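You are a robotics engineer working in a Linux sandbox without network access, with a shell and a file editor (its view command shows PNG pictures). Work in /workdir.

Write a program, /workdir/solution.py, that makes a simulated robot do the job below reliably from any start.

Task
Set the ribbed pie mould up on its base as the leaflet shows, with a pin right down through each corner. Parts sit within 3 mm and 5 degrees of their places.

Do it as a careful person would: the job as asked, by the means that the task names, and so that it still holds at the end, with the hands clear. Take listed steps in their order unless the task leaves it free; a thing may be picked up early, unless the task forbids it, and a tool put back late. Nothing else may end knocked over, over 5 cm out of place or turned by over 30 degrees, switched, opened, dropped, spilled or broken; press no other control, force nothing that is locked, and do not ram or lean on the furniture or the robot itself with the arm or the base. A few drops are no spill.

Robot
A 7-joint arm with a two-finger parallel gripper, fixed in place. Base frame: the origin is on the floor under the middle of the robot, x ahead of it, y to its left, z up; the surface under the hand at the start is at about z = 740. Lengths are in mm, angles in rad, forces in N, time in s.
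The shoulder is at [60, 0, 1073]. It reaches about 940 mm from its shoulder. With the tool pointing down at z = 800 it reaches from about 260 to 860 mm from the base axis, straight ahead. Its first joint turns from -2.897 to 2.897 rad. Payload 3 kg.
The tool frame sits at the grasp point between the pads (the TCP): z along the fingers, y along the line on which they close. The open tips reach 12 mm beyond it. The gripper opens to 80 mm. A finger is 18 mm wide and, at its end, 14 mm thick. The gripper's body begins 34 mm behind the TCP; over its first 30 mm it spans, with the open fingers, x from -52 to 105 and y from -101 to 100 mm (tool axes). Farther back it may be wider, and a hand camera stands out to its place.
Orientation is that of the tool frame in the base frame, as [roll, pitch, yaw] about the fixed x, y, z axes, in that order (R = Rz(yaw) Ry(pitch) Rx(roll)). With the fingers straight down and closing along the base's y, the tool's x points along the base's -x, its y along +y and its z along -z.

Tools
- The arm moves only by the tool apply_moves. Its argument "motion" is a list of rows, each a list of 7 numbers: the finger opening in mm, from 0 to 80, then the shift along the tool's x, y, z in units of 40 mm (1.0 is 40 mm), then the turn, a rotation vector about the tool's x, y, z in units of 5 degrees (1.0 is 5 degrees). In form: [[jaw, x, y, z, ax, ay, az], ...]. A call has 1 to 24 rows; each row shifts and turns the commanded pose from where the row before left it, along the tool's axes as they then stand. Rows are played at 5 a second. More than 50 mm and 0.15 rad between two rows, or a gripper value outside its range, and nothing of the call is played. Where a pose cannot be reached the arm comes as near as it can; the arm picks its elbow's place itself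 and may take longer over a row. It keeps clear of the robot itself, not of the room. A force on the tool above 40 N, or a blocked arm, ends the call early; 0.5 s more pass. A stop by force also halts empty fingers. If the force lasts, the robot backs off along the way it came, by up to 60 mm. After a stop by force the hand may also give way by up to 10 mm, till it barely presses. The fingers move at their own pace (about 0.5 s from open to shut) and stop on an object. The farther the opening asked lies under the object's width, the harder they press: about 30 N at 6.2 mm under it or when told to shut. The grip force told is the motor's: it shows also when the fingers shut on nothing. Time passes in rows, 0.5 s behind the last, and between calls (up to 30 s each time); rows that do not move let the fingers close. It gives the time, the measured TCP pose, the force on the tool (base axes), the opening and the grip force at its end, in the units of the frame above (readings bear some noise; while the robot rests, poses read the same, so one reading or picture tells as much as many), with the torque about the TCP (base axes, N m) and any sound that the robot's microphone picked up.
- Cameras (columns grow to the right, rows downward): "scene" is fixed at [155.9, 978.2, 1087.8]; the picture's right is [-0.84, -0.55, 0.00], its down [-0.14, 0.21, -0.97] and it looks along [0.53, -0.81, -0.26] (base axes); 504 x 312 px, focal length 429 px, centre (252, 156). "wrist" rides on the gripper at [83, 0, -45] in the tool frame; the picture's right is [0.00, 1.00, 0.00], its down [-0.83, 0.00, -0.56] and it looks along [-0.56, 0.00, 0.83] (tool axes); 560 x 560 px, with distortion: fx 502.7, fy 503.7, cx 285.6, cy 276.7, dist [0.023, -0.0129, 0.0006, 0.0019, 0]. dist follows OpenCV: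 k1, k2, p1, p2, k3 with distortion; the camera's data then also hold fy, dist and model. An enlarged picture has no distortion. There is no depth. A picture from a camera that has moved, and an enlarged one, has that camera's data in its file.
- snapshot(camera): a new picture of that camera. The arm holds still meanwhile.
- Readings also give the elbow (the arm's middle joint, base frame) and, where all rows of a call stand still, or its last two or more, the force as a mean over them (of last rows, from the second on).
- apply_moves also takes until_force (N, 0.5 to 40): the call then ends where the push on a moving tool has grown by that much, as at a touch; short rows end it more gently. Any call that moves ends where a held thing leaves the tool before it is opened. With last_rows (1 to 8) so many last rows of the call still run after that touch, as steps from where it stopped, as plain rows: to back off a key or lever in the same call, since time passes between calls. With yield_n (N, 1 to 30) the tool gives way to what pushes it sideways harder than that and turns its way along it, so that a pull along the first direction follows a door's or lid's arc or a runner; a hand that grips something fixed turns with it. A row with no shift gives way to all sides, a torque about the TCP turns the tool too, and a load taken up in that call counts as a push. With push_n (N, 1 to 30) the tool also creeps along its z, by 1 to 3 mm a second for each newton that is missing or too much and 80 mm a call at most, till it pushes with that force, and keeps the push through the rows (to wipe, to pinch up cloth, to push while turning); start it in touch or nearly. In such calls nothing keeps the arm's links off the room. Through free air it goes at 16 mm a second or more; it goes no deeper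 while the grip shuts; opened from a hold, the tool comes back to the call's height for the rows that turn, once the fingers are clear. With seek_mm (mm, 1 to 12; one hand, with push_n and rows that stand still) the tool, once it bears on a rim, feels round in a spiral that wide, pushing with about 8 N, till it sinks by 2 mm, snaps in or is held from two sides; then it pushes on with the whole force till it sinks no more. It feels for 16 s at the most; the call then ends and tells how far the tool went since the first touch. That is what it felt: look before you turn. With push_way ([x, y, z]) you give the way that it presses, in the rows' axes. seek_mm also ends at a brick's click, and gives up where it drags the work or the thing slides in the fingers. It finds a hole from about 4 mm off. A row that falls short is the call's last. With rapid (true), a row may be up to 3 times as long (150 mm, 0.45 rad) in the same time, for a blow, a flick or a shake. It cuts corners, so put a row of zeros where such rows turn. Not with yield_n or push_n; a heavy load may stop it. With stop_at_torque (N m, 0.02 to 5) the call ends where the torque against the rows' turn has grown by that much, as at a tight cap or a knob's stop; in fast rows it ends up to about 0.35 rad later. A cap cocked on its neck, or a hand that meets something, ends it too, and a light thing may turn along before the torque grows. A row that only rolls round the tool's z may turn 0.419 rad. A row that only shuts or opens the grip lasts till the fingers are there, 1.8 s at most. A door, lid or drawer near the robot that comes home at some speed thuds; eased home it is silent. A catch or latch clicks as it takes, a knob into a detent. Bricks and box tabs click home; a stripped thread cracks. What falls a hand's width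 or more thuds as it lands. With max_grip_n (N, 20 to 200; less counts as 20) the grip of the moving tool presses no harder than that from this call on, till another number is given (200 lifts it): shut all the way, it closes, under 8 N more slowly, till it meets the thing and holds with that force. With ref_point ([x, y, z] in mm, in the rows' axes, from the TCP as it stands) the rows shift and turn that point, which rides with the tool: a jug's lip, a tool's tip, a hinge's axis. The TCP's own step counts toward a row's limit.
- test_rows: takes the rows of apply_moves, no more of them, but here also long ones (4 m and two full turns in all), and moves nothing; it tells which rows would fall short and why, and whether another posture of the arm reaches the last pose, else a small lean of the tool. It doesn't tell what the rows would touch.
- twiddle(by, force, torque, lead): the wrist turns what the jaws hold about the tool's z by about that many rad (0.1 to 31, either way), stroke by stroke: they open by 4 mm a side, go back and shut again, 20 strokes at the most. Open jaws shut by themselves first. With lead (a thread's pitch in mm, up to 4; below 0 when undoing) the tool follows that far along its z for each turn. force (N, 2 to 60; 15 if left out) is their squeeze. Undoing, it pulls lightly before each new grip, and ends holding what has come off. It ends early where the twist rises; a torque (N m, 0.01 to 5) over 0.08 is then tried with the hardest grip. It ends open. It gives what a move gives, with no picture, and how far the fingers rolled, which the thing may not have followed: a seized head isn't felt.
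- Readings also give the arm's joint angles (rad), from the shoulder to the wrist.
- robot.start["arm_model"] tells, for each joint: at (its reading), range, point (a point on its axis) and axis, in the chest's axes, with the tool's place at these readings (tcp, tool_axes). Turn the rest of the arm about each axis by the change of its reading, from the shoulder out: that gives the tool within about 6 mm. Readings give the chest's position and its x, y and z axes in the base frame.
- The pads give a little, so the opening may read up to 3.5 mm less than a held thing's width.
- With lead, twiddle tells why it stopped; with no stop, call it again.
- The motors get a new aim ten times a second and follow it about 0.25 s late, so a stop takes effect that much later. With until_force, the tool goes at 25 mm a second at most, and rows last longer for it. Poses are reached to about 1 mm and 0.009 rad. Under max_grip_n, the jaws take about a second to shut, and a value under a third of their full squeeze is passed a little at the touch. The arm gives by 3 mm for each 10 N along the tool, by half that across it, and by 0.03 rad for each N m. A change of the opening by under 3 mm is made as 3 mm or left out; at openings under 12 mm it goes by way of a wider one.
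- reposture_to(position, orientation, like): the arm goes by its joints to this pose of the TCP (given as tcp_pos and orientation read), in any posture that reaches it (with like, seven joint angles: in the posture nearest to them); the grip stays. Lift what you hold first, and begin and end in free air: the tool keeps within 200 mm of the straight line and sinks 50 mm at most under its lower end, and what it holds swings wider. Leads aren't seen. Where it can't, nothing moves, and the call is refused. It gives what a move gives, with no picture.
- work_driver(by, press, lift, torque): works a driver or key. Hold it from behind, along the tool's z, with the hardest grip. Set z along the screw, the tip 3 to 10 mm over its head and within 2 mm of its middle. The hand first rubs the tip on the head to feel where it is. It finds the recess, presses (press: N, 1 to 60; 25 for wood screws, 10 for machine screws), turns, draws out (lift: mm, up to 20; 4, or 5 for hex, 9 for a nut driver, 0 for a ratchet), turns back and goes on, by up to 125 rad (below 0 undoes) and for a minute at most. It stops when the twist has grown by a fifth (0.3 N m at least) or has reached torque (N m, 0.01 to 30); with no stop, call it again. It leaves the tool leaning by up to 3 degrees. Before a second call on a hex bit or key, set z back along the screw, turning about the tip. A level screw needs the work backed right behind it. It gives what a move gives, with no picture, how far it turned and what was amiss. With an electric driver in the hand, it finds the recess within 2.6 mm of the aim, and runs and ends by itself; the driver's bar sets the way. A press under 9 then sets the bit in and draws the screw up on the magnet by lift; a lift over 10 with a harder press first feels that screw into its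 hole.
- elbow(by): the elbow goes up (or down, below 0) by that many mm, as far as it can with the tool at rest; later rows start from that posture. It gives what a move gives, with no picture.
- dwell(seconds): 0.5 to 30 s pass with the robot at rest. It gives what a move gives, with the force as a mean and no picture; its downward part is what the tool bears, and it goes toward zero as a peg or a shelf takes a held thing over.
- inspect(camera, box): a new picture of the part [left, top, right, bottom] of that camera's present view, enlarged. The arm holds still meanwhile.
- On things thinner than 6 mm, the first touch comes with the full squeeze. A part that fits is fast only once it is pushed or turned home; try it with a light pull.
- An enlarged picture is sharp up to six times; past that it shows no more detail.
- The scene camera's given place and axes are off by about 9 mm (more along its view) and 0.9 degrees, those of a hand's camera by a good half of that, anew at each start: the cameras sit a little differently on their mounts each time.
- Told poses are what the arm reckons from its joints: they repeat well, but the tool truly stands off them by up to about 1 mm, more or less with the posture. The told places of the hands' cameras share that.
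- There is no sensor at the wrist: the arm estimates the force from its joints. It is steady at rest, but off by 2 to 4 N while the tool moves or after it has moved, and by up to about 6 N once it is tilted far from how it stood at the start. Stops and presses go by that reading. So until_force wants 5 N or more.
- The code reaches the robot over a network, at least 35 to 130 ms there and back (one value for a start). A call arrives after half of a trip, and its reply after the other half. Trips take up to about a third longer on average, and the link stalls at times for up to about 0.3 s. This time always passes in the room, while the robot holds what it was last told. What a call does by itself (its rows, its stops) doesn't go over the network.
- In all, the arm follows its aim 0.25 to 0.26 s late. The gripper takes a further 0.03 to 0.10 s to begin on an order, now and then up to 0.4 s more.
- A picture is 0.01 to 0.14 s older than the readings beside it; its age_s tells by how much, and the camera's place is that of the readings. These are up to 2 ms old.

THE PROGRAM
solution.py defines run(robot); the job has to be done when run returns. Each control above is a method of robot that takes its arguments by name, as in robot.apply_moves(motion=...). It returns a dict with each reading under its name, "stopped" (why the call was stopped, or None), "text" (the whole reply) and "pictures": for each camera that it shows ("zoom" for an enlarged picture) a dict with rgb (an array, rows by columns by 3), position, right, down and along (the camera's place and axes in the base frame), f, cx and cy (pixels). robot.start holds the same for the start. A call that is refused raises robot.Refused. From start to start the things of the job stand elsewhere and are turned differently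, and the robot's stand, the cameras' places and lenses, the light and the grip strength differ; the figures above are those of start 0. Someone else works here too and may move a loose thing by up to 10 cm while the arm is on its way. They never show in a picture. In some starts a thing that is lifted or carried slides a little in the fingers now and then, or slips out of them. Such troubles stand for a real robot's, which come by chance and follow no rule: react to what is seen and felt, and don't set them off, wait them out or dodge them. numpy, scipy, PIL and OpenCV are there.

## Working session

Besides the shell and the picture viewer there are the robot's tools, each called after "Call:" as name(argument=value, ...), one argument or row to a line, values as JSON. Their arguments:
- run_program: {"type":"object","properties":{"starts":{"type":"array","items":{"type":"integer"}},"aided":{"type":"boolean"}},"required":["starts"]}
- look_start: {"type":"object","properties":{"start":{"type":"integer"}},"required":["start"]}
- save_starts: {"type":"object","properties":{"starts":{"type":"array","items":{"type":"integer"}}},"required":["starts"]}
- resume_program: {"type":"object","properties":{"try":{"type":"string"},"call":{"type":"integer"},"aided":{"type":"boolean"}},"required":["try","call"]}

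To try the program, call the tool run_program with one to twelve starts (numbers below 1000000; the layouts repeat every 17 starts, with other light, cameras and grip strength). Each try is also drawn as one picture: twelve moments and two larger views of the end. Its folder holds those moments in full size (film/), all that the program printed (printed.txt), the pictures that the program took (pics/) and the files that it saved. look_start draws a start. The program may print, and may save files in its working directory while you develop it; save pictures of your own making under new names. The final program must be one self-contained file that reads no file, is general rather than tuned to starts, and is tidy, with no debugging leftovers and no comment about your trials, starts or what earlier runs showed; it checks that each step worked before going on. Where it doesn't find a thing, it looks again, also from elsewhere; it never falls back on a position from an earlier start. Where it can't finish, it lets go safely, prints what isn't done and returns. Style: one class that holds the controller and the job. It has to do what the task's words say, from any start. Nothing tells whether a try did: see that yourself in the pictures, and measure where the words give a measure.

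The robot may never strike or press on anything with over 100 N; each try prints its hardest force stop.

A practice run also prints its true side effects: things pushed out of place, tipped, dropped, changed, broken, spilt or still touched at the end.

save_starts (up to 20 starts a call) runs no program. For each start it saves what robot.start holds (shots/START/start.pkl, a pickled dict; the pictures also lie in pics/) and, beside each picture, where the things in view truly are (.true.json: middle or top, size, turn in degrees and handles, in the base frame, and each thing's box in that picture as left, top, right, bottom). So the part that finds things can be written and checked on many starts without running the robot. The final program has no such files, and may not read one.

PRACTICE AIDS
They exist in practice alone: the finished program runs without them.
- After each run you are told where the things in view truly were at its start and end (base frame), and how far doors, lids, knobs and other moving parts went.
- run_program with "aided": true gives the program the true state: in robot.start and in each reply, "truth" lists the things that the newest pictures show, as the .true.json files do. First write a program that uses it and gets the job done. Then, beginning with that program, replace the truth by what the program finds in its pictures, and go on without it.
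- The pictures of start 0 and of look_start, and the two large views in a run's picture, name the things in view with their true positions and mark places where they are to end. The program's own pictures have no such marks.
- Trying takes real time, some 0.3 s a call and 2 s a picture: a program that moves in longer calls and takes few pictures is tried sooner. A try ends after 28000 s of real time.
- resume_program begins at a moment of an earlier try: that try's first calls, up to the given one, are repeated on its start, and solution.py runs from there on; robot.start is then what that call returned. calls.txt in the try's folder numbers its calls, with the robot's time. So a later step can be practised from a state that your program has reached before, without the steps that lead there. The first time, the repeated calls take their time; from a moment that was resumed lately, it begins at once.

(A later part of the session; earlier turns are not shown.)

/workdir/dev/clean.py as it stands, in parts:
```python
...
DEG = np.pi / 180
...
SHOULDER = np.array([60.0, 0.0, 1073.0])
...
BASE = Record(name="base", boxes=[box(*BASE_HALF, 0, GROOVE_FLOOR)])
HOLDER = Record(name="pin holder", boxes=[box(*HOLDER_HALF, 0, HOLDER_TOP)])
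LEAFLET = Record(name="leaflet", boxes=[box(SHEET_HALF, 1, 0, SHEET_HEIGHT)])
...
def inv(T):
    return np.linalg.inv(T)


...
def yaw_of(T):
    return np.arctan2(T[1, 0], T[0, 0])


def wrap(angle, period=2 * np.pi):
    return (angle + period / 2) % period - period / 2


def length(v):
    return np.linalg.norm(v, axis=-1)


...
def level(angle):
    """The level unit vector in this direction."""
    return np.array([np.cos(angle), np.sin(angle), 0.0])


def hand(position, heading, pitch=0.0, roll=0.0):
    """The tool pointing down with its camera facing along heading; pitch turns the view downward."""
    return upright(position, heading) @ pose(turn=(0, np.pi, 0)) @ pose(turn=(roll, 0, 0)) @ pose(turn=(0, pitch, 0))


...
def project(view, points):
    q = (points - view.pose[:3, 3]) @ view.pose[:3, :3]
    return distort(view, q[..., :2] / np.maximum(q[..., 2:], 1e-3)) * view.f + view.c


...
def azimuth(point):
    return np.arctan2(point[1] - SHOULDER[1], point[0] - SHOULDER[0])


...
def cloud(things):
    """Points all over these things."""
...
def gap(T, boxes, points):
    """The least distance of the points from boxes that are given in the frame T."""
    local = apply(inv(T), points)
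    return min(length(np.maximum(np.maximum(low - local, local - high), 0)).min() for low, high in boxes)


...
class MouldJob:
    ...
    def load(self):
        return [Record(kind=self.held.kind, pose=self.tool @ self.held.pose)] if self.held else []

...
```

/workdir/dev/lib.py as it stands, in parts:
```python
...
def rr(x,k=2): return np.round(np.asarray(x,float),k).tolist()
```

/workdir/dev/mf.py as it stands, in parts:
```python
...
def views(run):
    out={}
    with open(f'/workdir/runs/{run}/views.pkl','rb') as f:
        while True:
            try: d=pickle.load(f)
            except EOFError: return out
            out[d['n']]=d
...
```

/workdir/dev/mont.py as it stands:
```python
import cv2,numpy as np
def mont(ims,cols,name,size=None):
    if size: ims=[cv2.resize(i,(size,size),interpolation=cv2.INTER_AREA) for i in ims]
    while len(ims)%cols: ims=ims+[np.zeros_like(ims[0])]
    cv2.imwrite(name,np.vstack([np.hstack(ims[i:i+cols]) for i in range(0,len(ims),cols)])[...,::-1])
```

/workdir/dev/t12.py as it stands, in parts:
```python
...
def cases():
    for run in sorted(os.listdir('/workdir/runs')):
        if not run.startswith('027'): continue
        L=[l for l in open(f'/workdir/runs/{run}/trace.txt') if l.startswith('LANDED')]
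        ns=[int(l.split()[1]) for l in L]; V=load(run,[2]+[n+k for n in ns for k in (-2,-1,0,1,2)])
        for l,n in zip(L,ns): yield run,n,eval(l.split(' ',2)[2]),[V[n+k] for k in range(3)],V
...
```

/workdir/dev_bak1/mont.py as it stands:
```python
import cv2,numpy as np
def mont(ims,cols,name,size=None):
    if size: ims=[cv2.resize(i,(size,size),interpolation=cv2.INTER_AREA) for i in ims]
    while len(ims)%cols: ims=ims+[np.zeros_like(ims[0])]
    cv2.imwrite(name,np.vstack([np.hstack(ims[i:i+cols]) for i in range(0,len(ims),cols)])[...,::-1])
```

```bash
cd /workdir && cat dev/p9_dev.py dev/t12.py dev/t13.py dev/x5.py dev/lib.py
```

```text
# ---- development trace
import os, pickle, time, traceback, sys
_fit = fit
_state = Record(job=None, n=0, seen={}, drop=None, drops=0, lifts=0)
DROPS = @DROPS@
def _r(x, k=2): return np.round(np.asarray(x, float), k).tolist()
def _say(*a):
    with open('trace.txt', 'a') as f: print(*a, file=f)
def _log(f, who, views, outline, guess):
    D = inv(guess) @ f.pose; v = views[0]
    _say(f'   fit {who} v{getattr(v, "n", "?")} {outline.__qualname__.split(".")[0]} sup {f.support:.2f} n {len(f.hits)} d', _r(D[:3, 3]), _r(turn_of(D) / DEG), 'eff', _r(f.effort, 1))
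    if hasattr(v, 'n'):
        if not hasattr(v, 'drawn'): v.drawn = v.rgb.astype(np.uint8).copy()
        for p, h in zip(project(v, apply(f.pose, f.points)), f.hits):
            if np.abs(p).max() < 2000: cv2.circle(v.drawn, tuple(np.int32(p * 16)), 14, (0, 255, 0) if h > 0.4 else (255, 0, 255), -1, cv2.LINE_AA, 4)
        cv2.imwrite(f'fit_{v.n:03d}.jpg', v.drawn[..., ::-1])
def fit(views, outline, guess, *a, **k):
    f = _fit(views, outline, guess, *a, **k); who = sys._getframe(1).f_code.co_name
    if who not in ('walls_in', 'fit_mount', 'holder_in', '<listcomp>', 'best_fit', 'lying_in'): _log(f, who, views, outline, guess)
    return f
_best_fit = best_fit
def best_fit(views, outline, guess, *a, **k):
    f = _best_fit(views, outline, guess, *a, **k); _log(f, sys._getframe(1).f_code.co_name, views, outline, guess); return f
class _Proxy:
    def __init__(s, robot): s.r = robot; s.start = robot.start; s.Refused = robot.Refused; s.calls = 0
    def __getattr__(s, name):
        def call(**k):
            if name == 'apply_moves' and _state.drop is not None and _state.job.held:
                rows = k['motion']
                if _state.drop < len(rows):
                    i = _state.drop; _state.drop = None; _say('  ** DEV DROP at row', i)
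                    k = dict(motion=rows[:i + 1] + [[min(80, _state.job.held.width + 14)] + [0] * 6] * 4 + [[0] * 7] * 5)
                else: _state.drop -= len(rows)
            d = getattr(s.r, name)(**k); s.calls += 1
            if name == 'apply_moves':
                fr = sys._getframe(1); names = []
                while fr and len(names) < 6:
                    if fr.f_code.co_name not in ('play', 'call', 'wrapped'): names.append(fr.f_code.co_name)
                    fr = fr.f_back
                _say(f'  #{s.calls} t{d["time_s"]} {"<".join(names[:2])} rows {len(k["motion"])}', d['tcp_pos'], 'F', d['ft_force'], 'op', d['opening'], 'q', _r(d['joint angles'], 1), ('STOP ' + str(d['stopped'])[:60]) if d['stopped'] else '',
                     ' | '.join(l for l in d['text'].splitlines() if any(w in l.lower() for w in ('sound', 'heard', 'short', 'thud', 'click'))))
            elif d.get('truth'):
                _state.truth = d['truth']
                for x in d['truth']:
                    old = _state.seen.setdefault(x['name'], [])
                    if all(length(np.array(x['centre']) - o) > 4 for o in old):
                        old.append(np.array(x['centre']))
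                        if x['centre'][2] < 800 and (s.calls > 45 or len(old) > {'brass ring pin': 4, 'mould end': 2, 'mould side': 2}.get(x['name'], 1)): _say('  TRUTH', x['name'], x['centre'], x['yaw'], x['tilt'])
            return d
        return call
def _parts(parts): return [(t.kind.name, _r(middle_of(t), 0)) for t in parts]
def _wrap(name):
    orig = getattr(MouldJob, name)
    def wrapped(self, *a, **k):
        _state.job = self; t0 = time.process_time()
        _say(f'> {name}', *[getattr(x, 'name', getattr(getattr(x, 'kind', None), 'name', '')) for x in a])
        if name == 'take':
            _state.lifts += 1; _state.drop = None
            rng = np.random.default_rng(int(abs(self.base[0, 3]) * 1000) + _state.lifts)
            if DROPS and _state.drops < DROPS[1] and rng.random() < DROPS[0] and a[0].part.kind.name in DROPS[2]:
                _state.drop = int(rng.integers(1, 22)); _state.drops += 1
        try: r = orig(self, *a, **k)
        except RuntimeError as e: _say(f'! {name}: {e}'); raise
        if name == 'calibrate': _say('  mount', _r(self.mount[:3, 3]), _r(turn_of(self.mount) / DEG), 'base', _r(self.base[:3, 3]), _r(yaw_of(self.base) / DEG))
        if name in ('survey', 'seek', 'regroup', 'stand_up'): _say('  loose', _parts(self.loose), 'fallen', _parts(self.fallen), 'leaflet', self.leaflet is not None)
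        if name == 'plan_grip':
            T = r and r.part.pose @ r.grip.hand
            _say('  grip', r and (_r(T[:3, 3], 0), _r(r.grip.hand[:3, 3]), 'lean', _r(lean_and_heading(T)[0] / DEG, 0), 'reach', _r(spare_reach(T)), 'op', r.opening), 'cpu', _r(time.process_time() - t0, 1))
        if name in ('ramps', 'free_spots'): _say('  n', len(r), 'cpu', _r(time.process_time() - t0, 1))
        if name == 'plan_drag': _say('  drag', r and (_r(r.hand[:3, 3], 0), _r(r.by, 0)), 'cpu', _r(time.process_time() - t0, 1))
        if name == 'hover': _state.drop = None
        if name == 'check':
            for s in self.fitted(): _say('  seat', _r((s.pose - s.place)[:3, 3]), _r(wrap(yaw_of(s.pose) - yaw_of(s.place), np.pi) / DEG), 'tilt', _r(s.pose[:2, 2] / DEG))
        return r
    setattr(MouldJob, name, wrapped)
for _n in ('calibrate survey seek plan_grip pick take hover put_wall put_pin check release refind_base stand_up swing_up plan_drag drag '
           'take_out set_aside regroup note_fallen ramps free_spots count_pins').split(): _wrap(_n)
_look, _settle, _height = MouldJob.look, MouldJob.settle, MouldJob.height_over
def look(self):
    v = _look(self); _state.n += 1; v.n = _state.n
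    with open('views.pkl', 'ab') as f:
        pickle.dump(dict(n=v.n, call=self.robot.calls, told=v.told, pose=v.pose, tool=v.tool, opening=v.opening, f=v.f, c=v.c, dist=v.dist, png=cv2.imencode('.png', v.rgb.astype(np.uint8))[1],
                         base=self.base, held=self.held and (self.held.kind.name, self.held.pose), slots=[s.pose for s in self.slots], truth=getattr(_state, 'truth', None),
                         things=[(t.kind.name, t.pose) for t in self.around()]), f)
    _say(f'  look v{v.n} #{self.robot.calls}')
    if self.held:
        k = self.held.kind; c = apply(v.tool @ self.held.pose, (0, 0, -33 if k is PIN else 30.9))
        near = [x for x in getattr(_state, 'truth', None) or [] if k.name in x['name'] and length(x['centre'] - c) < 40]
        for x in near: _say('   inhand truth-est', _r((x['centre'] - c) @ (v.tool @ self.held.pose)[:3, :3], 1), 'tilt', x['tilt'], 'yaw', _r(wrap(x['yaw'] - yaw_of(v.tool @ self.held.pose) / DEG, 180), 1))
    return v
def settle(self, goal, points, *a):
    _settle(self, goal, points, *a); _say('   settled', _r(apply(self.tool, points) - apply(goal, points)))
def height_over(self, place):
    h = _height(self, place); _say('   height', _r(h), 'xy', _r((inv(self.base) @ self.tool @ self.held.pose - place)[:2, 3])); return h
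MouldJob.look, MouldJob.settle, MouldJob.height_over = look, settle, height_over
def run(robot):
    t0 = time.process_time()
    try: MouldJob(_Proxy(robot)).run()
    except Exception as e: _say(traceback.format_exc()); print('EXC', repr(e))
    tr = getattr(_state, 'truth', None) or []
    b = [x for x in tr if x['name'] == 'mould base']
    if b:
        B = upright(np.array(b[0]['centre']) - (0, 0, 4), b[0]['yaw'] * DEG); out = []
        for name, want, yaw in (('mould end', (90, 0, 34), 90), ('mould side', (0, 36, 34), 0), ('brass ring pin', (90, 36, 47), 0)):
            for x in tr:
                if x['name'] == name: out.append((length(np.abs(apply(inv(B), x['centre'])) - want), abs(wrap(x['yaw'] - b[0]['yaw'] - yaw, 180)), x['tilt']))
        good = sum(e < 2.5 and a < 4 and t < 4 for e, a, t in out)
        msg = f'SCORE {good}/8 worst {_r(np.max(out, 0), 1) if out else None}'; _say(msg); print(msg)
    _say('cpu', round(time.process_time() - t0)); print('dev drops', _state.drops)
from lib import *
import os
def cases():
    for run in sorted(os.listdir('/workdir/runs')):
        if not run.startswith('027'): continue
        L=[l for l in open(f'/workdir/runs/{run}/trace.txt') if l.startswith('LANDED')]
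        ns=[int(l.split()[1]) for l in L]; V=load(run,[2]+[n+k for n in ns for k in (-2,-1,0,1,2)])
        for l,n in zip(L,ns): yield run,n,eval(l.split(' ',2)[2]),[V[n+k] for k in range(3)],V
if __name__=='__main__':
  last=None
  for run,n,x,vs,V in cases():
    if run==last or x['tilt']!=90: continue
    last=run; v=vs[1]; s=cv2.GaussianBlur(v.rgb,(0,0),0.8)
    F=np.stack([np.log((s[...,0]+8)/(s[...,2]+8)),np.log((s[...,0]+8)/(s[...,1]+8)),s.mean(2)],-1)
    c=np.array(x['centre']); 
    px=project(v,c+np.linspace(-15,15,20)[:,None]*level(x['yaw']*DEG+np.pi/2)); px2=project(v,c+np.linspace(-15,15,20)[:,None]*level(x['yaw']*DEG))
    p=max((sample(F,q) for q in (px,px2)),key=lambda a:a[:,0].mean())
    H=[T for k,T in v.things if k=='pin holder'][0]; u=V[n-1]; s=cv2.GaussianBlur(u.rgb,(0,0),0.8)
    G=np.stack([np.log((s[...,0]+8)/(s[...,2]+8)),np.log((s[...,0]+8)/(s[...,1]+8)),s.mean(2)],-1)
    h=sample(G,project(u,apply(H,[(a,b,36) for a in range(-80,81,10) for b in(-15,15)])))
    side=np.sign(apply(inv(H),u.pose[:3,3])[1]); hs=sample(G,project(u,apply(H,[(a,25*side,b) for a in range(-80,81,10) for b in(10,25)])))
    print(run,'table',rr(np.median(F.reshape(-1,3),0)),'pin',rr(np.median(p,0)),'top',rr(np.median(h,0)),'side',rr(np.median(hs,0)))
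  print(x)
from t12 import *
def brass(view):
    """A picture that is bright where the colour is that of brass, which is yellower than the holder's wood."""
    if not hasattr(view, "brass"):
        red, green, blue = np.moveaxis(np.log(cv2.GaussianBlur(view.rgb, (0, 0), 0.9) + 8), -1, 0)
        warm = red - blue - view.warmth
        ruddy = red - green - np.median((red - green)[np.abs(warm) < 0.15])
        view.brass = (np.clip(warm - 0.15, 0, 0.7) * np.clip((warm - 6 * ruddy) / 0.2 + 0.8, 0, 1))[..., None]
    return view.brass

def brass_cloud(views, z, others):
    """Points from the height z up, outside these things, that show as brass in all pictures that can show them."""
    masks = [(brass(view) > 0.3) * clear_of_fingers(view)[..., None].astype(np.float32) for view in views]
    points = np.concatenate([on_plane(view, 3 * np.argwhere(mask[::3, ::3, 0])[:, None, ::-1], z + np.arange(1, 100, 1.5))
                             for view, mask in zip(views, masks)]).reshape(-1, 3)
    pixels = np.array([project(view, points) for view in views])
    shown = np.array([inside(view, at) for view, at in zip(views, pixels)])
    votes = shown & np.array([sample(mask, at)[:, 0] > 0.4 for mask, at in zip(masks, pixels)])
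    points, shown, votes = (a[..., votes.sum(0) > 1, :] if a is points else a[:, votes.sum(0) > 1] for a in (points, shown, votes))
    shown &= np.array([~behind_fingers(view, points) & ~behind_things(others, view, points) for view in views])
    points = points[((votes & shown).sum(0) > 1) & np.all(votes | ~shown, 0)]
    for thing in others:
        if thing.kind in (PIN, LEAFLET):
            points = points[distances(thing.pose, thing.kind.boxes, points) > (5 if thing.kind is PIN else 25)]
    return points

def distances(T, boxes, points):
    local = apply(inv(T), points)
    return np.min([length(np.maximum(np.maximum(low - local, local - high), 0)) for low, high in boxes], 0)

def pin_in(views, z, others):
    """The fit of a pin that lies or leans in any way in these pictures, or None."""
    points = brass_cloud(views, z, others)
    if len(points) < 30:
        return None
    random = np.random.default_rng(0)
    points = random.permutation(points)[:1000]
    rod, most = None, 0
    for a, b in random.choice(points, (400, 2)):
        along = (points - a) @ unit(b - a)
        on_line = (length(points - a - along[:, None] * unit(b - a)) < 3) & (np.abs(along) < PIN_LENGTH)
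        if (count := len(set(along[on_line] // 3))) > most:
            rod, most = points[on_line], count
    middle = rod.mean(0)
    axis = np.linalg.svd(rod - middle, full_matrices=False)[2][0]
    fits = []
    for way in (axis, -axis):
        foot, head = np.percentile((rod - middle) @ way, (1, 99))
        across = unit(np.cross(EZ, way))
        for ring, spin in product((head - RING_R - 1, foot + PIN_LENGTH - 1), (0, 45, 90, 135)):
            T = pose(middle + ring * way)
            T[:3, :3] = np.column_stack([across, np.cross(way, across), way])
            fits.append(fit(views, pin_outline, T @ upright((0, 0, 0), spin * DEG), (3, 3, 5, 0.06, 0.06, 0.4), (5, 3, 2, 1.2, 0.8), PAINT, others))
    return max(fits, key=lambda found: found.hits.sum())
PAINT=brass if 'o' not in sys.argv else orange
if __name__=='__main__':
  ims=[]; known={}
  for run,n,x,vs,V in cases():
    for v in vs: v.warmth=table_colour(V[2])[0]
    v=vs[0]; K=[END,END,SIDE,SIDE]+[PIN]*4
    oth=[Record(kind=KINDS[k],pose=T) for k,T in v.things]+[Record(kind=k,pose=v.base@s) for k,s in zip(K,v.slots) if s is not None]
    if run=='027_start23' and n>100: oth=[o for o in oth if not(o.kind is SIDE and o.pose[0,3]<570)]
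    oth+=known.setdefault(run,[]); t=time.time()
    if x['tilt']<5:
        known[run].append(Record(kind=PIN,pose=upright(np.array(x['centre'])+33*EZ,x['yaw']*DEG))); continue
    f=pin_in(vs,v.base[2,3],oth)
    if f is None: print(run,n,'NONE'); continue
    e=apply(f.pose,(0,0,-33))-x['centre']; known[run].append(Record(kind=PIN,pose=f.pose))
    print(run[9:],n,'sup',rr(f.support),len(f.hits),'err',rr(e,1),'tilt',rr(np.arccos(f.pose[2,2])/DEG,0),x['tilt'],'roll',rr(np.arcsin(f.pose[2,0])/DEG,0),'t',rr(time.time()-t,1))
    if length(e)>2.5 or f.support<0.6: ims+=[draw(u,pin_outline,f.pose) for u in vs]
  if ims: mont(ims[:12],6,'/workdir/pics/a.png',320)

def run(robot):
    J = MouldJob(_Proxy(robot)); rng = np.random.default_rng(int(robot.start['tcp_pos'][0] * 10))
    try:
        for _ in range(20):
            try:
                if not J.empty(SIDE): break
                J.advance()
            except RuntimeError: J.regroup()
        known = []
        for k in range(4):
            try:
                J.pick(PIN)
            except RuntimeError as e: print(e); J.regroup(); continue
            slots = J.open_slots(PIN); s = J.empty(PIN)[rng.integers(4)]
            place = J.easiest([p for p in slots if p.slot is s])
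            poses = arched(J.tool, J.holding_at(place.on_base, WALL_TOP + 40), 0, 0); poses = poses + poses[-1:] * 3
            i = rng.integers(0, len(poses) - 1)
            steps = [inv(a) @ b for a, b in zip([J.tool] + poses, poses)]
            rows = [[0.0 if j < i else 16.0] + np.r_[st[:3, 3] / 40, turn_of(st) / (5 * DEG)].tolist() for j, st in enumerate(steps)]
            J.held = None; J.jaw = 16.0
            for a in range(0, len(rows), 24): J.note(robot.apply_moves(motion=rows[a:a + 24]))
            J.rise(60); robot.dwell(seconds=2)
            T = robot.snapshot(camera='scene')['truth']; J.look_down_at(J.base[:3, 3]); T = T + _state.truth
            J.look_down_at(J.holder.pose[:3, 3]); T = T + _state.truth
            home = [apply(J.holder.pose, (x, 0, 50)) for x in HOLDER_HOLES]
            new = [x for x in T if 'ring pin' in x['name'] and all(length(np.array(x['centre']) - c) > 4 for c in known + home)]
            if not new: print('drop', i, len(poses), 'not seen / in holder'); continue
            x = new[0]; c = np.array(x['centre']); known.append(c)
            n0 = _state.n + 1
            for turn in (-50, 10, 70): J.look_at(c, 290, [azimuth(c) + turn * DEG], (14, 7, 0, -7))
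            print('drop', i, len(poses), 'base', _r(apply(inv(J.base), c), 0), 'holder', _r(apply(inv(J.holder.pose), c), 0), 'tilt', x['tilt'], 'v', n0)
            _say('LANDED', n0, x)
    except Exception as e: _say(traceback.format_exc()); print('EXC', repr(e))
import sys,time,pickle,glob,re;sys.path.insert(0,'/workdir/dev')
for _f in ('p1_geom','p2_fit','p3_find','p4_plan'): exec(open(f'/workdir/dev/{_f}.py').read())
from mont import mont
from mf import views as _views
KINDS={k.name:k for k in (END,SIDE,PIN,HOLDER,LEAFLET)}
def load(run,ns=None):
    V={}
    for n,d in _views(run).items():
        if ns is None or n in ns:
            v=Record(**d); v.rgb=cv2.imdecode(d['png'],1).astype(np.float32); V[n]=v
    return V
def draw(v,outline,T,im=None,col=(255,0,255)):
    im=v.rgb.astype(np.uint8).copy() if im is None else im
    for p in project(v,apply(T,outline(apply(inv(T),v.pose[:3,3]))[:,0])):
        if np.abs(p).max()<2000: cv2.circle(im,tuple(np.int32(p*16)),12,col,-1,cv2.LINE_AA,4)
    return im
def rr(x,k=2): return np.round(np.asarray(x,float),k).tolist()
```

View /workdir/pics/a.png

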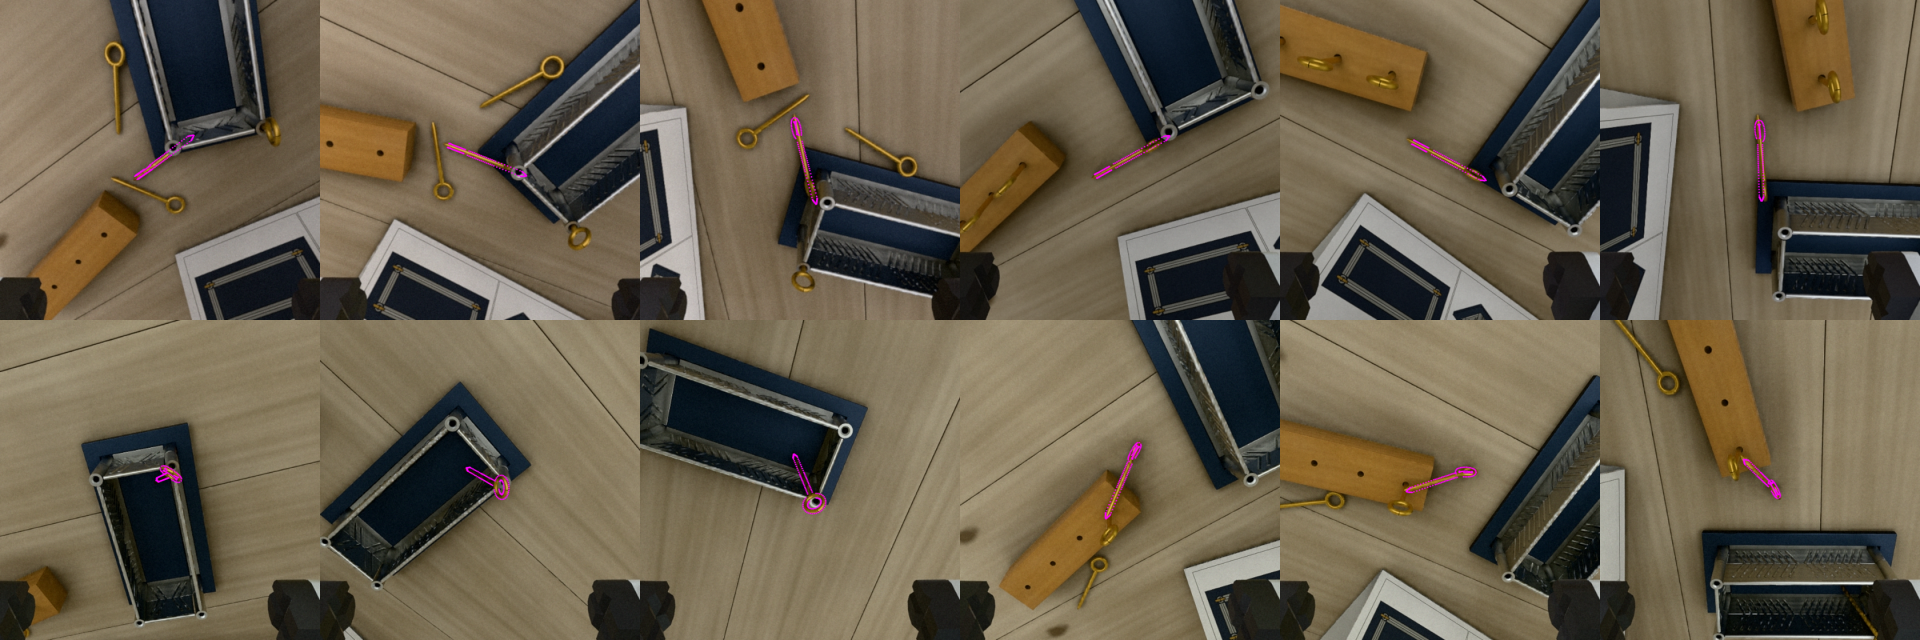

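```bash
cd /workdir && cat dev/slips.py; python dev/slips.py 2>&1 | tail -30; grep -h "slipped" runs/*/printed.txt | sort | uniq -c; ls runs | tail -40 | tr '\n' ' '
```

```text
import re,os,numpy as np
lifts={'end':0,'side':0,'pin':0}
for run in sorted(os.listdir('runs')):
    f=f'runs/{run}/trace.txt'
    if run<'011' or not os.path.exists(f): continue
    L=open(f).read().splitlines(); base=None; seen=-9
    for i,l in enumerate(L):
        m=re.search(r'base \[(.*?)\] (\S+)',l)
        if l.startswith('  mount') and m: base=np.array(eval(m[1])),float(m[2])*np.pi/180
        if 'slipped' in l and l.startswith('!') and i>seen+3:
            seen=i
            if any('DEV DROP' in x for x in L[i-6:i]): continue
            prev=[x for x in L[:i] if x.startswith('  #')]
            k=max(j for j,x in enumerate(prev) if 'jaws<take' in x or j==0)
            t=lambda x: float(re.search(r' t(\S+)',x)[1])
            land=[x for x in L[i:i+45] if 'TRUTH' in x and l.split('the ')[1].split()[0] in x][:1]
            s=''
            if land:
                c=np.array(eval(re.search(r'\[.*\]',land[0])[0])); d=c-base[0]; a=base[1]
                s=f'on base xy {d[0]*np.cos(a)+d[1]*np.sin(a):.0f},{-d[0]*np.sin(a)+d[1]*np.cos(a):.0f} z {c[2]} yaw {(float(land[0].split()[-2])-a*57.3)%180:.0f} tilt {land[0].split()[-1]}'
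            print(run,l.split('the ')[1].split()[0],'call',prev[-1].split()[2],'from %.1f to %.1f s'%(t(prev[-2])-t(prev[k]),t(prev[-1])-t(prev[k])),s)
011_start4 side call glide<pick from 196.4 to 197.5 s on base xy 129,253 z 746.0 yaw 111 tilt 90
011_start7 end call glide<pick from 105.2 to 106.8 s 
011_start8 side call travel<hover from 140.6 to 142.5 s on base xy 62,-136 z 771.0 yaw 156 tilt 0
012_start10 end call travel<hover from 101.0 to 103.2 s on base xy 60,7 z 754.0 yaw 92 tilt 90
012_start12 pin call glide<pick from 239.5 to 240.8 s 
020_start10 end call glide<put_wall from 4.3 to 6.4 s on base xy 91,1 z 774.0 yaw 90 tilt 0
026_start139 side call glide<take from 0.0 to 1.5 s 
026_start139 pin call travel<reach from 2.7 to 6.6 s on base xy 52,100 z 742.0 yaw 71 tilt 90
026_start140 pin call travel<reach from 2.7 to 5.2 s on base xy 114,93 z 745.0 yaw 13 tilt 86
026_start140 pin call glide<take from 0.0 to 1.3 s 
026_start146 side call travel<reach from 2.4 to 4.1 s on base xy -2,162 z 771.0 yaw 63 tilt 0
026_start146 pin call travel<reach from 2.6 to 4.6 s on base xy 67,-94 z 742.0 yaw 110 tilt 90
026_start146 pin call travel<reach from 2.5 to 5.3 s on base xy -23,-78 z 747.0 yaw 11 tilt 83
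026_start146 pin call glide<take from 0.0 to 1.2 s 
026_start146 side call glide<take from 0.0 to 1.4 s 
027_start23 end call travel<reach from 2.4 to 4.0 s on base xy -124,-109 z 746.0 yaw 74 tilt 91
027_start38 end call glide<take from 1.4 to 2.5 s on base xy -54,-121 z 771.0 yaw 48 tilt 0
027_start38 side call glide<take from 1.3 to 2.7 s on base xy -3,227 z 771.0 yaw 116 tilt 0
027_start38 pin call glide<take from 0.0 to 1.4 s 
      1 Setback: the end slipped out of the fingers.
      6 Setback: the pin slipped out of the fingers.
      3 Setback: the side slipped out of the fingers.
      2 the end slipped out of the fingers
      2 the pin slipped out of the fingers
      2 the side slipped out of the fingers
012_start3 012_start5 012_start6 012_start9 013_start0 014_start0 015_start0 016_start0 017_start0 018_start0 019_start0 020_start1 020_start10 020_start3 020_start6 021_start1 022_start3 023_start3 024_start1 024_start10 024_start3 024_start6 025_start1 025_start6 026_start137 026_start138 026_start139 026_start140 026_start142 026_start146 027_start17 027_start19 027_start21 027_start23 027_start30 027_start31 027_start34 027_start35 027_start36 027_start38 
```

```bash
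cd /workdir/dev && python t13.py 2>&1 | tail -40; echo; python t13.py o 2>&1 | tail -40
```

```text
17 61 sup 0.86 393 err [1.2, -0.4, -1.8] tilt 85.0 87 roll 31.0 t 0.8
17 70 sup 0.96 393 err [0.0, -0.6, -0.3] tilt 91.0 90 roll 3.0 t 0.9
17 79 sup 0.71 303 err [-1.3, 1.0, 5.4] tilt 115.0 77 roll 58.0 t 0.9
19 52 sup 0.64 370 err [2.4, 6.9, -4.3] tilt 91.0 77 roll 72.0 t 0.8
19 61 sup 0.93 393 err [1.1, -0.1, 0.7] tilt 90.0 90 roll 1.0 t 0.9
19 70 sup 0.95 393 err [1.4, 0.2, -0.1] tilt 90.0 90 roll -0.0 t 0.9
19 79 sup 0.8 380 err [2.0, 0.2, -0.3] tilt 97.0 99 roll -0.0 t 1.0
21 53 sup 0.88 323 err [0.9, 0.1, 0.8] tilt 89.0 90 roll 2.0 t 0.8
21 62 sup 0.95 393 err [0.4, 0.9, 0.1] tilt 89.0 90 roll 3.0 t 0.7
21 71 sup 0.91 388 err [0.4, 1.1, 0.0] tilt 84.0 83 roll -1.0 t 0.9
23 87 sup 0.95 393 err [0.4, -1.0, 0.5] tilt 90.0 90 roll 3.0 t 0.7
23 96 sup 0.95 360 err [0.9, -1.3, 0.5] tilt 97.0 97 roll 2.0 t 0.7
23 105 sup 0.97 378 err [1.2, -1.0, 0.9] tilt 82.0 82 roll 3.0 t 0.7
23 114 sup 0.99 295 err [1.4, -1.3, 0.1] tilt 89.0 90 roll 7.0 t 0.8
30 53 sup 0.94 393 err [0.0, -0.7, 0.7] tilt 92.0 90 roll 4.0 t 0.8
30 62 sup 0.84 275 err [0.3, 0.1, -0.5] tilt 89.0 90 roll 5.0 t 0.9
30 71 sup 0.73 357 err [0.2, -0.2, 0.3] tilt 92.0 90 roll 13.0 t 1.0
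30 80 sup 0.96 393 err [0.1, -0.5, -0.8] tilt 88.0 90 roll 7.0 t 1.0
31 58 sup 0.82 393 err [0.8, -0.3, -2.2] tilt 88.0 90 roll 4.0 t 0.8
31 67 sup 0.93 393 err [1.2, 1.3, -1.5] tilt 87.0 90 roll 6.0 t 0.7
31 76 sup 0.92 393 err [0.5, -0.4, -0.3] tilt 90.0 90 roll 2.0 t 0.8
34 52 sup 0.96 393 err [0.6, 0.1, -0.6] tilt 89.0 90 roll 4.0 t 0.9
34 61 sup 0.94 393 err [1.4, 0.2, -0.2] tilt 88.0 90 roll 0.0 t 0.8
34 70 sup 0.91 320 err [1.2, 0.4, 0.3] tilt 90.0 90 roll 0.0 t 1.0
35 52 sup 0.88 393 err [-0.9, -0.5, 0.2] tilt 92.0 90 roll 4.0 t 0.7
35 70 sup 0.87 393 err [-0.0, -0.3, -0.9] tilt 92.0 90 roll 1.0 t 0.8
36 52 sup 0.84 393 err [0.7, -0.0, 0.9] tilt 89.0 90 roll 3.0 t 0.9
36 61 sup 0.54 386 err [-0.6, 1.5, -0.3] tilt 27.0 30 roll -6.0 t 0.7
36 70 sup 0.5 393 err [-0.5, 0.2, 3.3] tilt 132.0 125 roll 48.0 t 1.0
36 79 sup 0.92 393 err [1.0, 0.6, -0.1] tilt 97.0 97 roll 3.0 t 0.9
38 64 sup 0.52 393 err [-4.7, -2.9, 18.1] tilt 124.0 90 roll 51.0 t 0.8
38 73 sup 0.97 393 err [0.1, 0.8, -0.1] tilt 90.0 90 roll 1.0 t 0.7
38 87 sup 0.34 392 err [-0.2, 3.7, 2.2] tilt 171.0 24 roll 8.0 t 0.7

17 61 sup 0.81 393 err [0.7, -0.6, -1.0] tilt 85.0 87 roll 33.0 t 0.9
17 70 sup 0.99 393 err [-0.5, -0.9, -0.1] tilt 90.0 90 roll -1.0 t 1.0
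17 79 sup 0.69 307 err [-1.2, -0.1, 6.6] tilt 114.0 77 roll 59.0 t 1.1
19 52 sup 0.73 372 err [1.3, 4.8, -1.6] tilt 94.0 77 roll 71.0 t 1.0
19 61 sup 0.97 393 err [0.9, -0.2, 1.0] tilt 90.0 90 roll 1.0 t 1.0
19 70 sup 1.0 393 err [1.3, 0.1, 0.0] tilt 90.0 90 roll 1.0 t 1.1
19 79 sup 0.58 376 err [1.6, -1.6, 3.3] tilt 86.0 99 roll 52.0 t 1.2
21 53 sup 0.93 321 err [0.7, 0.1, 0.4] tilt 88.0 90 roll -0.0 t 1.0
21 62 sup 0.99 393 err [0.3, 0.8, 0.1] tilt 89.0 90 roll 5.0 t 0.8
21 71 sup 0.79 386 err [0.7, 1.4, -1.1] tilt 88.0 83 roll 6.0 t 1.0
23 87 sup 1.0 393 err [0.3, -1.1, 0.6] tilt 90.0 90 roll 2.0 t 0.8
23 96 sup 0.99 360 err [0.8, -1.6, 0.3] tilt 97.0 97 roll -1.0 t 0.8
23 105 sup 0.96 378 err [0.9, -1.0, 1.6] tilt 81.0 82 roll -2.0 t 0.8
23 114 sup 1.0 294 err [1.3, -1.4, 0.0] tilt 89.0 90 roll 5.0 t 0.9
30 53 sup 0.97 393 err [-0.1, -0.9, 1.1] tilt 92.0 90 roll 3.0 t 0.9
30 62 sup 0.7 282 err [0.2, -0.7, 0.7] tilt 88.0 90 roll 17.0 t 1.0
30 71 sup 0.93 353 err [0.4, -0.1, 0.3] tilt 91.0 90 roll 7.0 t 1.1
30 80 sup 0.99 393 err [-0.1, -0.6, -0.4] tilt 89.0 90 roll 1.0 t 1.0
31 58 sup 0.99 393 err [0.4, -0.5, -0.4] tilt 90.0 90 roll 2.0 t 0.8
31 67 sup 0.97 393 err [0.7, 1.0, -0.1] tilt 89.0 90 roll 4.0 t 0.7
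31 76 sup 0.96 393 err [0.5, -0.4, 0.1] tilt 90.0 90 roll 0.0 t 0.8
34 52 sup 0.98 393 err [0.5, -0.1, 0.2] tilt 89.0 90 roll 1.0 t 0.9
34 61 sup 0.99 393 err [1.1, 0.2, 0.0] tilt 89.0 90 roll 2.0 t 0.8
34 70 sup 0.74 393 err [-62.0, 17.3, 4.1] tilt 84.0 90 roll 12.0 t 1.0
35 52 sup 0.99 393 err [-0.9, -0.6, -0.6] tilt 90.0 90 roll 3.0 t 0.7
35 70 sup 0.96 393 err [-0.3, -0.4, -1.0] tilt 91.0 90 roll 2.0 t 0.8
36 52 sup 0.9 393 err [0.4, -0.1, 1.4] tilt 89.0 90 roll 4.0 t 1.0
36 61 sup 0.82 391 err [0.2, 0.2, 0.4] tilt 29.0 30 roll 7.0 t 0.8
36 70 sup 0.55 393 err [-1.6, 1.4, 3.5] tilt 132.0 125 roll 48.0 t 1.0
36 79 sup 0.89 393 err [0.7, 0.2, 0.8] tilt 98.0 97 roll 0.0 t 0.9
38 64 sup 0.58 393 err [-4.6, -2.9, 17.7] tilt 123.0 90 roll 52.0 t 0.9
38 73 sup 1.0 393 err [-0.1, 0.6, 0.3] tilt 90.0 90 roll 1.0 t 0.7
38 87 sup 0.34 393 err [-0.3, 3.0, 4.2] tilt 170.0 24 roll 8.0 t 0.8
```

```bash
cd /workdir && python - <<'E'
import pickle,glob,numpy as np
d=pickle.load(open(sorted(glob.glob('shots/*/start.pkl'))[0],'rb'))
m=d['arm_model']
print(m if not isinstance(m,dict) else '\n'.join(f'{k}: {v}' for k,v in m.items()))
E
grep -n "did not get" -B3 runs/026_start139/trace.txt | cut -c1-220 | head -24; cat dev/tr.py
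```

```text
at: [1.02067, -0.06475, 0.02478, 2.12738, 0.00175, 1.07896, 1.04458]
range: [[-2.86234, 2.86234], [-1.72788, 1.72788], [-2.86234, 2.86234], [0.10472, 3.03687], [-2.86234, 2.86234], [-0.57596, 3.12414], [-3.64774, 2.07694]]
point: [[60.0, 0.0, 0.0], [60.0, 0.0, 0.0], [49.3, -17.4, 315.3], [90.6, 53.8, 320.7], [280.1, 380.2, 212.0], [280.1, 380.2, 212.0], [324.3, 456.3, 105.0]]
axis: [[0.0, 0.0, 1.0], [-0.8524, 0.5228, 0.0], [-0.0338, -0.0551, 0.9979], [-0.8651, 0.5016, -0.0016], [0.4428, 0.7621, -0.4723], [-0.8647, 0.5023, 0.0], [-0.0001, -0.0002, -1.0]]
slides: [False, False, False, False, False, False, False]
tcp: [324.3, 456.3, 5.0]
tool_axes: [[-1.0, 0.0001, 0.0001], [0.0001, 1.0, -0.0002], [-0.0001, -0.0002, -1.0]]
import sys,re
# tr.py RUN [from_line to_line] : compact outline of a trace
L=open(f'/workdir/runs/{sys.argv[1]}/trace.txt').read().splitlines()
a,b=(int(sys.argv[2]),int(sys.argv[3])) if len(sys.argv)>3 else (0,len(L))
out=[];cur='';last=None;v=''
for i,l in enumerate(L[a:b],a+1):
    m=re.match(r'  look (v\d+)',l)
    if m: v=m[1]
    if l.startswith('> '):
        w=l[2:].strip()
        if w.split()[0] in('hover','release','note_fallen','ramps','free_spots','count_pins','plan_grip','put_wall','put_pin'): continue
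        if w!=last: cur+=f' {w}@{i}'
        last=w
    elif l.startswith('!') and (not out or l.split(':')[1] not in out[-1] or cur) or 'DEV DROP' in l or l.startswith('Trace') or 'Error' in l:
        out.append(f'{cur} {v} {l.strip()}'); cur=''; last=None
    elif 'TRUTH' in l and int(l.split()[-1].split('.')[0])>3:
        cur+=' <'+re.sub(r'\.0|mould |brass ring |TRUTH |,','',l.strip())+'>'
    elif l.startswith('  loose') and "fallen []" not in l: cur+=' {'+re.sub(r"\.0|[',()]",'',l.split('fallen')[1].split('leaflet')[0]).strip()+'}'
    elif 'grip None' in l or 'drag None' in l: cur+=' '+l.split()[0]+'=None'
print('\n'.join(o[:1500] for o in out+[cur]))
```

```bash
cd /workdir && python dev/tr.py 026_start139 | cut -c1-700 | head -12; grep -n "short" runs/026_start139/trace.txt | cut -c1-330 | head -8; grep -n "  drag (" runs/026_start139/trace.txt | head -5
```

```text
 calibrate@1 seek@55 survey@56 pick end@78 take@85 check@127 pick end@135 take@142 check@182 pick side@192 take@199 v35 ! take: the side slipped out of the fingers
 regroup@215 check@218 seek@228 pick side@233 take@240 check@287 pick side@299 take@306 check@351 pick pin@365 take@375 check@423 pick pin@439 take@449 v62 ! hover: the pin slipped out of the fingers
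 regroup@468 check@469 <pin [467 144 742] -134 90> seek@489 {[pin [444 166 743]]} grip=None plan_drag pin@504 drag@506 seek@514 {[pin [444 167 742]]} grip=None plan_drag pin@535 drag@537 seek@545 {[pin [444 166 742]]} grip=None plan_drag pin@566 drag@568 seek@576 {[pin [444 166 742]]} grip=None plan_drag pin@596 drag@598 seek@606 {[pin [444 166 742]]} grip=None plan_drag pin@627 drag@629 seek@637 {[pin [444 166 742]]} grip=None plan_drag pin@657 drag@659 seek@667 {[pin [444 167 742]]} grip=None plan_drag pin@688 drag@690 seek@698 {[pin [444 166 742]]} grip=None plan_drag pin@719 drag@721 seek@729 {[pin [444 167 743]]} grip=None plan_drag pin@749 drag@751 seek@759 {[pin [443 166 742]]} grip=N
509:  #214 t362.0 glide<touch_down rows 9 [444.3, 166.4, 798.9] F [-1.3, -1.1, 0.9] op 0.0 q [0.2, 0.4, 0.2, 2.8, -0.0, -0.6, -3.3]  out of reach, approached as far as the arm can: row 6 (row 6: joint 6 at its end (1 is at the shoulder); short by 5.0 mm and 0.0 rad)
540:  #229 t408.0 glide<touch_down rows 9 [444.3, 166.7, 799.9] F [-0.1, 0.3, 3.1] op 0.0 q [0.1, 0.4, 0.2, 2.8, 0.0, -0.6, -3.3]  out of reach, approached as far as the arm can: row 6 (row 6: joint 6 at its end (1 is at the shoulder); short by 6.0 mm and 0.0 rad)
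541:  #230 t409.9 glide<touch_down rows 24 [444.6, 167.1, 796.5] F [0.5, -0.4, 2.5] op 0.0 q [0.2, 0.4, 0.1, 2.8, -0.1, -0.6, -3.3]  out of reach, approached as far as the arm can: row 6 (row 6: joint 6 at its end (1 is at the shoulder); short by 4.0 mm and 0.0 rad)
571:  #243 t444.5 glide<touch_down rows 9 [444.3, 166.2, 799.4] F [1.4, -1.2, 1.5] op 0.0 q [0.1, 0.4, 0.2, 2.8, -0.0, -0.6, -3.3]  out of reach, approached as far as the arm can: row 6 (row 6: joint 6 at its end (1 is at the shoulder); short by 6.0 mm and 0.0 rad)
601:  #258 t489.8 glide<touch_down rows 9 [444.0, 166.1, 799.4] F [-0.2, 1.4, 3.2] op 0.0 q [0.2, 0.4, 0.2, 2.8, -0.0, -0.6, -3.3]  out of reach, approached as far as the arm can: row 6 (row 6: joint 6 at its end (1 is at the shoulder); short by 7.0 mm and 0.0 rad)
632:  #273 t535.0 glide<touch_down rows 9 [444.3, 166.1, 800.7] F [1.5, -0.9, 0.4] op 0.0 q [0.2, 0.4, 0.2, 2.8, -0.0, -0.6, -3.3]  out of reach, approached as far as the arm can: row 6 (row 6: joint 6 at its end (1 is at the shoulder); short by 8.0 mm and 0.0 rad)
633:  #274 t536.9 glide<touch_down rows 24 [444.6, 166.3, 796.7] F [1.1, -0.8, 0.3] op 0.0 q [0.2, 0.4, 0.1, 2.8, -0.1, -0.6, -3.3]  out of reach, approached as far as the arm can: row 6 (row 6: joint 6 at its end (1 is at the shoulder); short by 3.0 mm and 0.0 rad)
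662:  #287 t570.9 glide<touch_down rows 9 [444.1, 165.9, 798.4] F [-1.3, -1.5, 0.9] op 0.0 q [0.2, 0.4, 0.2, 2.8, -0.0, -0.6, -3.3]  out of reach, approached as far as the arm can: row 6 (row 6: joint 6 at its end (1 is at the shoulder); short by 5.0 mm and 0.0 rad)
505:  drag ([443.0, 166.0, 758.0], [-0.0, -100.0, 0.0]) cpu 0.1
536:  drag ([443.0, 167.0, 758.0], [-0.0, -100.0, 0.0]) cpu 0.1
567:  drag ([443.0, 166.0, 758.0], [-0.0, -100.0, 0.0]) cpu 0.1
597:  drag ([443.0, 166.0, 758.0], [-0.0, -100.0, 0.0]) cpu 0.1
628:  drag ([443.0, 166.0, 758.0], [-0.0, -100.0, 0.0]) cpu 0.1
```

```bash
cd /workdir/dev && cat > t14.py <<'E'
from lib import *
import os
# layouts: base pose, holder pose from all runs
seen={}
for run in sorted(os.listdir('/workdir/runs')):
    f=f'/workdir/runs/{run}/views.pkl'
    if run<'020' or not os.path.exists(f): continue
    k=int(run.split('start')[1])%17
    if k in seen: continue
    for n,d in _views(run).items():
        if d['base'] is not None and len(d['things'])>=9:
            seen[k]=d; break
for k,d in sorted(seen.items()):
    B=d['base']; H=[T for n,T in d['things'] if n=='pin holder'][0]; L=[T for n,T in d['things'] if n=='leaflet']
    hb=inv(B)@H
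    print(k,'base r',rr(length(B[:2,3]-SHOULDER[:2]),0),'az',rr(azimuth(B[:3,3])/DEG,0),'yaw-az',rr(wrap(yaw_of(B)-azimuth(B[:3,3]),np.pi)/DEG,0),'holder r',rr(length(H[:2,3]-SHOULDER[:2]),0),'rel',rr(hb[:2,3],0),rr(wrap(yaw_of(hb),np.pi)/DEG,0),'gap',rr(gap(B,BASE.boxes,cloud([Record(kind=HOLDER,pose=H)])),0),'leaflet gap',L and rr(gap(B,BASE.boxes,cloud([Record(kind=LEAFLET,pose=L[0])])),0))
E
python t14.py 2>&1 | tail -20; cat mf.py
```

```text
Traceback (most recent call last):
  File "/workdir/dev/t14.py", line 10, in <module>
    for n,d in _views(run).items():
               ^^^^^^
NameError: name '_views' is not defined
import sys;sys.path.insert(0,'/workdir/dev')
from mont import *
import pickle,os
def views(run):
    out={}
    with open(f'/workdir/runs/{run}/views.pkl','rb') as f:
        while True:
            try: d=pickle.load(f)
            except EOFError: return out
            out[d['n']]=d
if __name__=='__main__':
    ims=[]
    for a in sys.argv[2:]:
        run,ns=a.split(':'); V=None
        for n in ns.split(','):
            f=f'/workdir/runs/{run}/fit_{int(n):03d}.jpg'
            if os.path.exists(f): ims.append(cv2.imread(f)[...,::-1])
            else: V=V or views(run); ims.append(cv2.imdecode(V[int(n)]['png'],1))
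    mont(ims,int(sys.argv[1]),'/workdir/pics/a.png',560 if len(ims)<=3 else 480 if len(ims)<=6 else 400)
```

```bash
cd /workdir/dev && sed -i 's/^from lib import \*/from lib import *\nfrom mf import views as _views/' t14.py && python t14.py 2>&1 | tail -20; cd ..; python - <<'E'
import sys;sys.path.insert(0,'dev')
from lib import *
import os
# joint 6 model check against traces: needs orientation -> use views (tool) + preceding q line
def bend(T):
    way=T[:3,3]-207*T[:3,2]-SHOULDER
    out=level(np.arctan2(way[1],way[0])); aim=np.arctan2(T[2,2],T[:3,2]@out)
    r,h=way@out-88*np.cos(aim+np.pi/2),way[2]-88*np.sin(aim+np.pi/2)
    d=np.hypot(r,h)
    return np.arctan2(h,r)-np.arccos(np.clip((d*d+392.8**2-326.6**2)/(2*d*392.8),-1,1))-12.1*DEG-aim
from mf import views as W
E=[]
for run in ('026_start139','026_start146','027_start23'):
    V=W(run); q=None
    for l in open(f'runs/{run}/trace.txt'):
        m=re.search(r' q (\[.*?\])',l)
        if m: q=eval(m[1])
        m=re.match(r'  look v(\d+)',l)
        if m and q and abs(q[2])<0.35: E.append((bend(V[int(m[1])]['tool']),q[5]))
E=np.array(E); print(len(E),E[:,1].min(),np.percentile(E[:,0]-E[:,1],(1,10,50,90,99)))
print(bend(hand((444,166,799),azimuth((444,166)),-28*DEG)))
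E
```

```text
0 base r 556.0 az 26.0 yaw-az -47.0 holder r 631.0 rel [-211.0, 184.0] -56.0 gap 67.0 leaflet gap 94.0
1 base r 640.0 az 29.0 yaw-az -4.0 holder r 772.0 rel [98.0, -280.0] 78.0 gap 127.0 leaflet gap 214.0
2 base r 647.0 az 30.0 yaw-az -33.0 holder r 637.0 rel [-84.0, 232.0] -74.0 gap 79.0 leaflet gap 91.0
3 base r 540.0 az 23.0 yaw-az -48.0 holder r 647.0 rel [-245.0, 170.0] -40.0 gap 80.0 leaflet gap 196.0
4 base r 593.0 az 28.0 yaw-az -21.0 holder r 634.0 rel [80.0, -251.0] -77.0 gap 98.0 leaflet gap 134.0
6 base r 561.0 az 18.0 yaw-az 70.0 holder r 768.0 rel [-121.0, -236.0] -22.0 gap 141.0 leaflet gap 285.0
10 base r 662.0 az 15.0 yaw-az -11.0 holder r 617.0 rel [-42.0, -244.0] 80.0 gap 91.0 leaflet gap 97.0
13 base r 674.0 az 22.0 yaw-az -54.0 holder r 664.0 rel [-149.0, 168.0] 88.0 gap 21.0 leaflet gap 111.0
14 base r 501.0 az 18.0 yaw-az -84.0 holder r 763.0 rel [-280.0, -190.0] -18.0 gap 153.0 leaflet gap 275.0
946 -0.0 [-0.10126365 -0.04751085 -0.0081181   0.02109912  0.04414843]
-0.5900260426062742
```

```bash
cd /workdir/dev && cat > t15.py <<'E'
from t12 import *
ims=[]
for run,n,x,vs,V in cases():
    if (run[9:],n) in (('38',64),('38',87),('17',79),('19',52)):
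        for v in vs:
            p=project(v,np.array(x['centre'])).astype(int).clip(110,450)
            ims.append(cv2.resize(v.rgb[p[1]-110:p[1]+110,p[0]-110:p[0]+110].astype(np.uint8),(330,330),interpolation=cv2.INTER_CUBIC))
mont(ims,6,'/workdir/pics/a.png',300)
E
python t15.py
```

```text
(no output)
```

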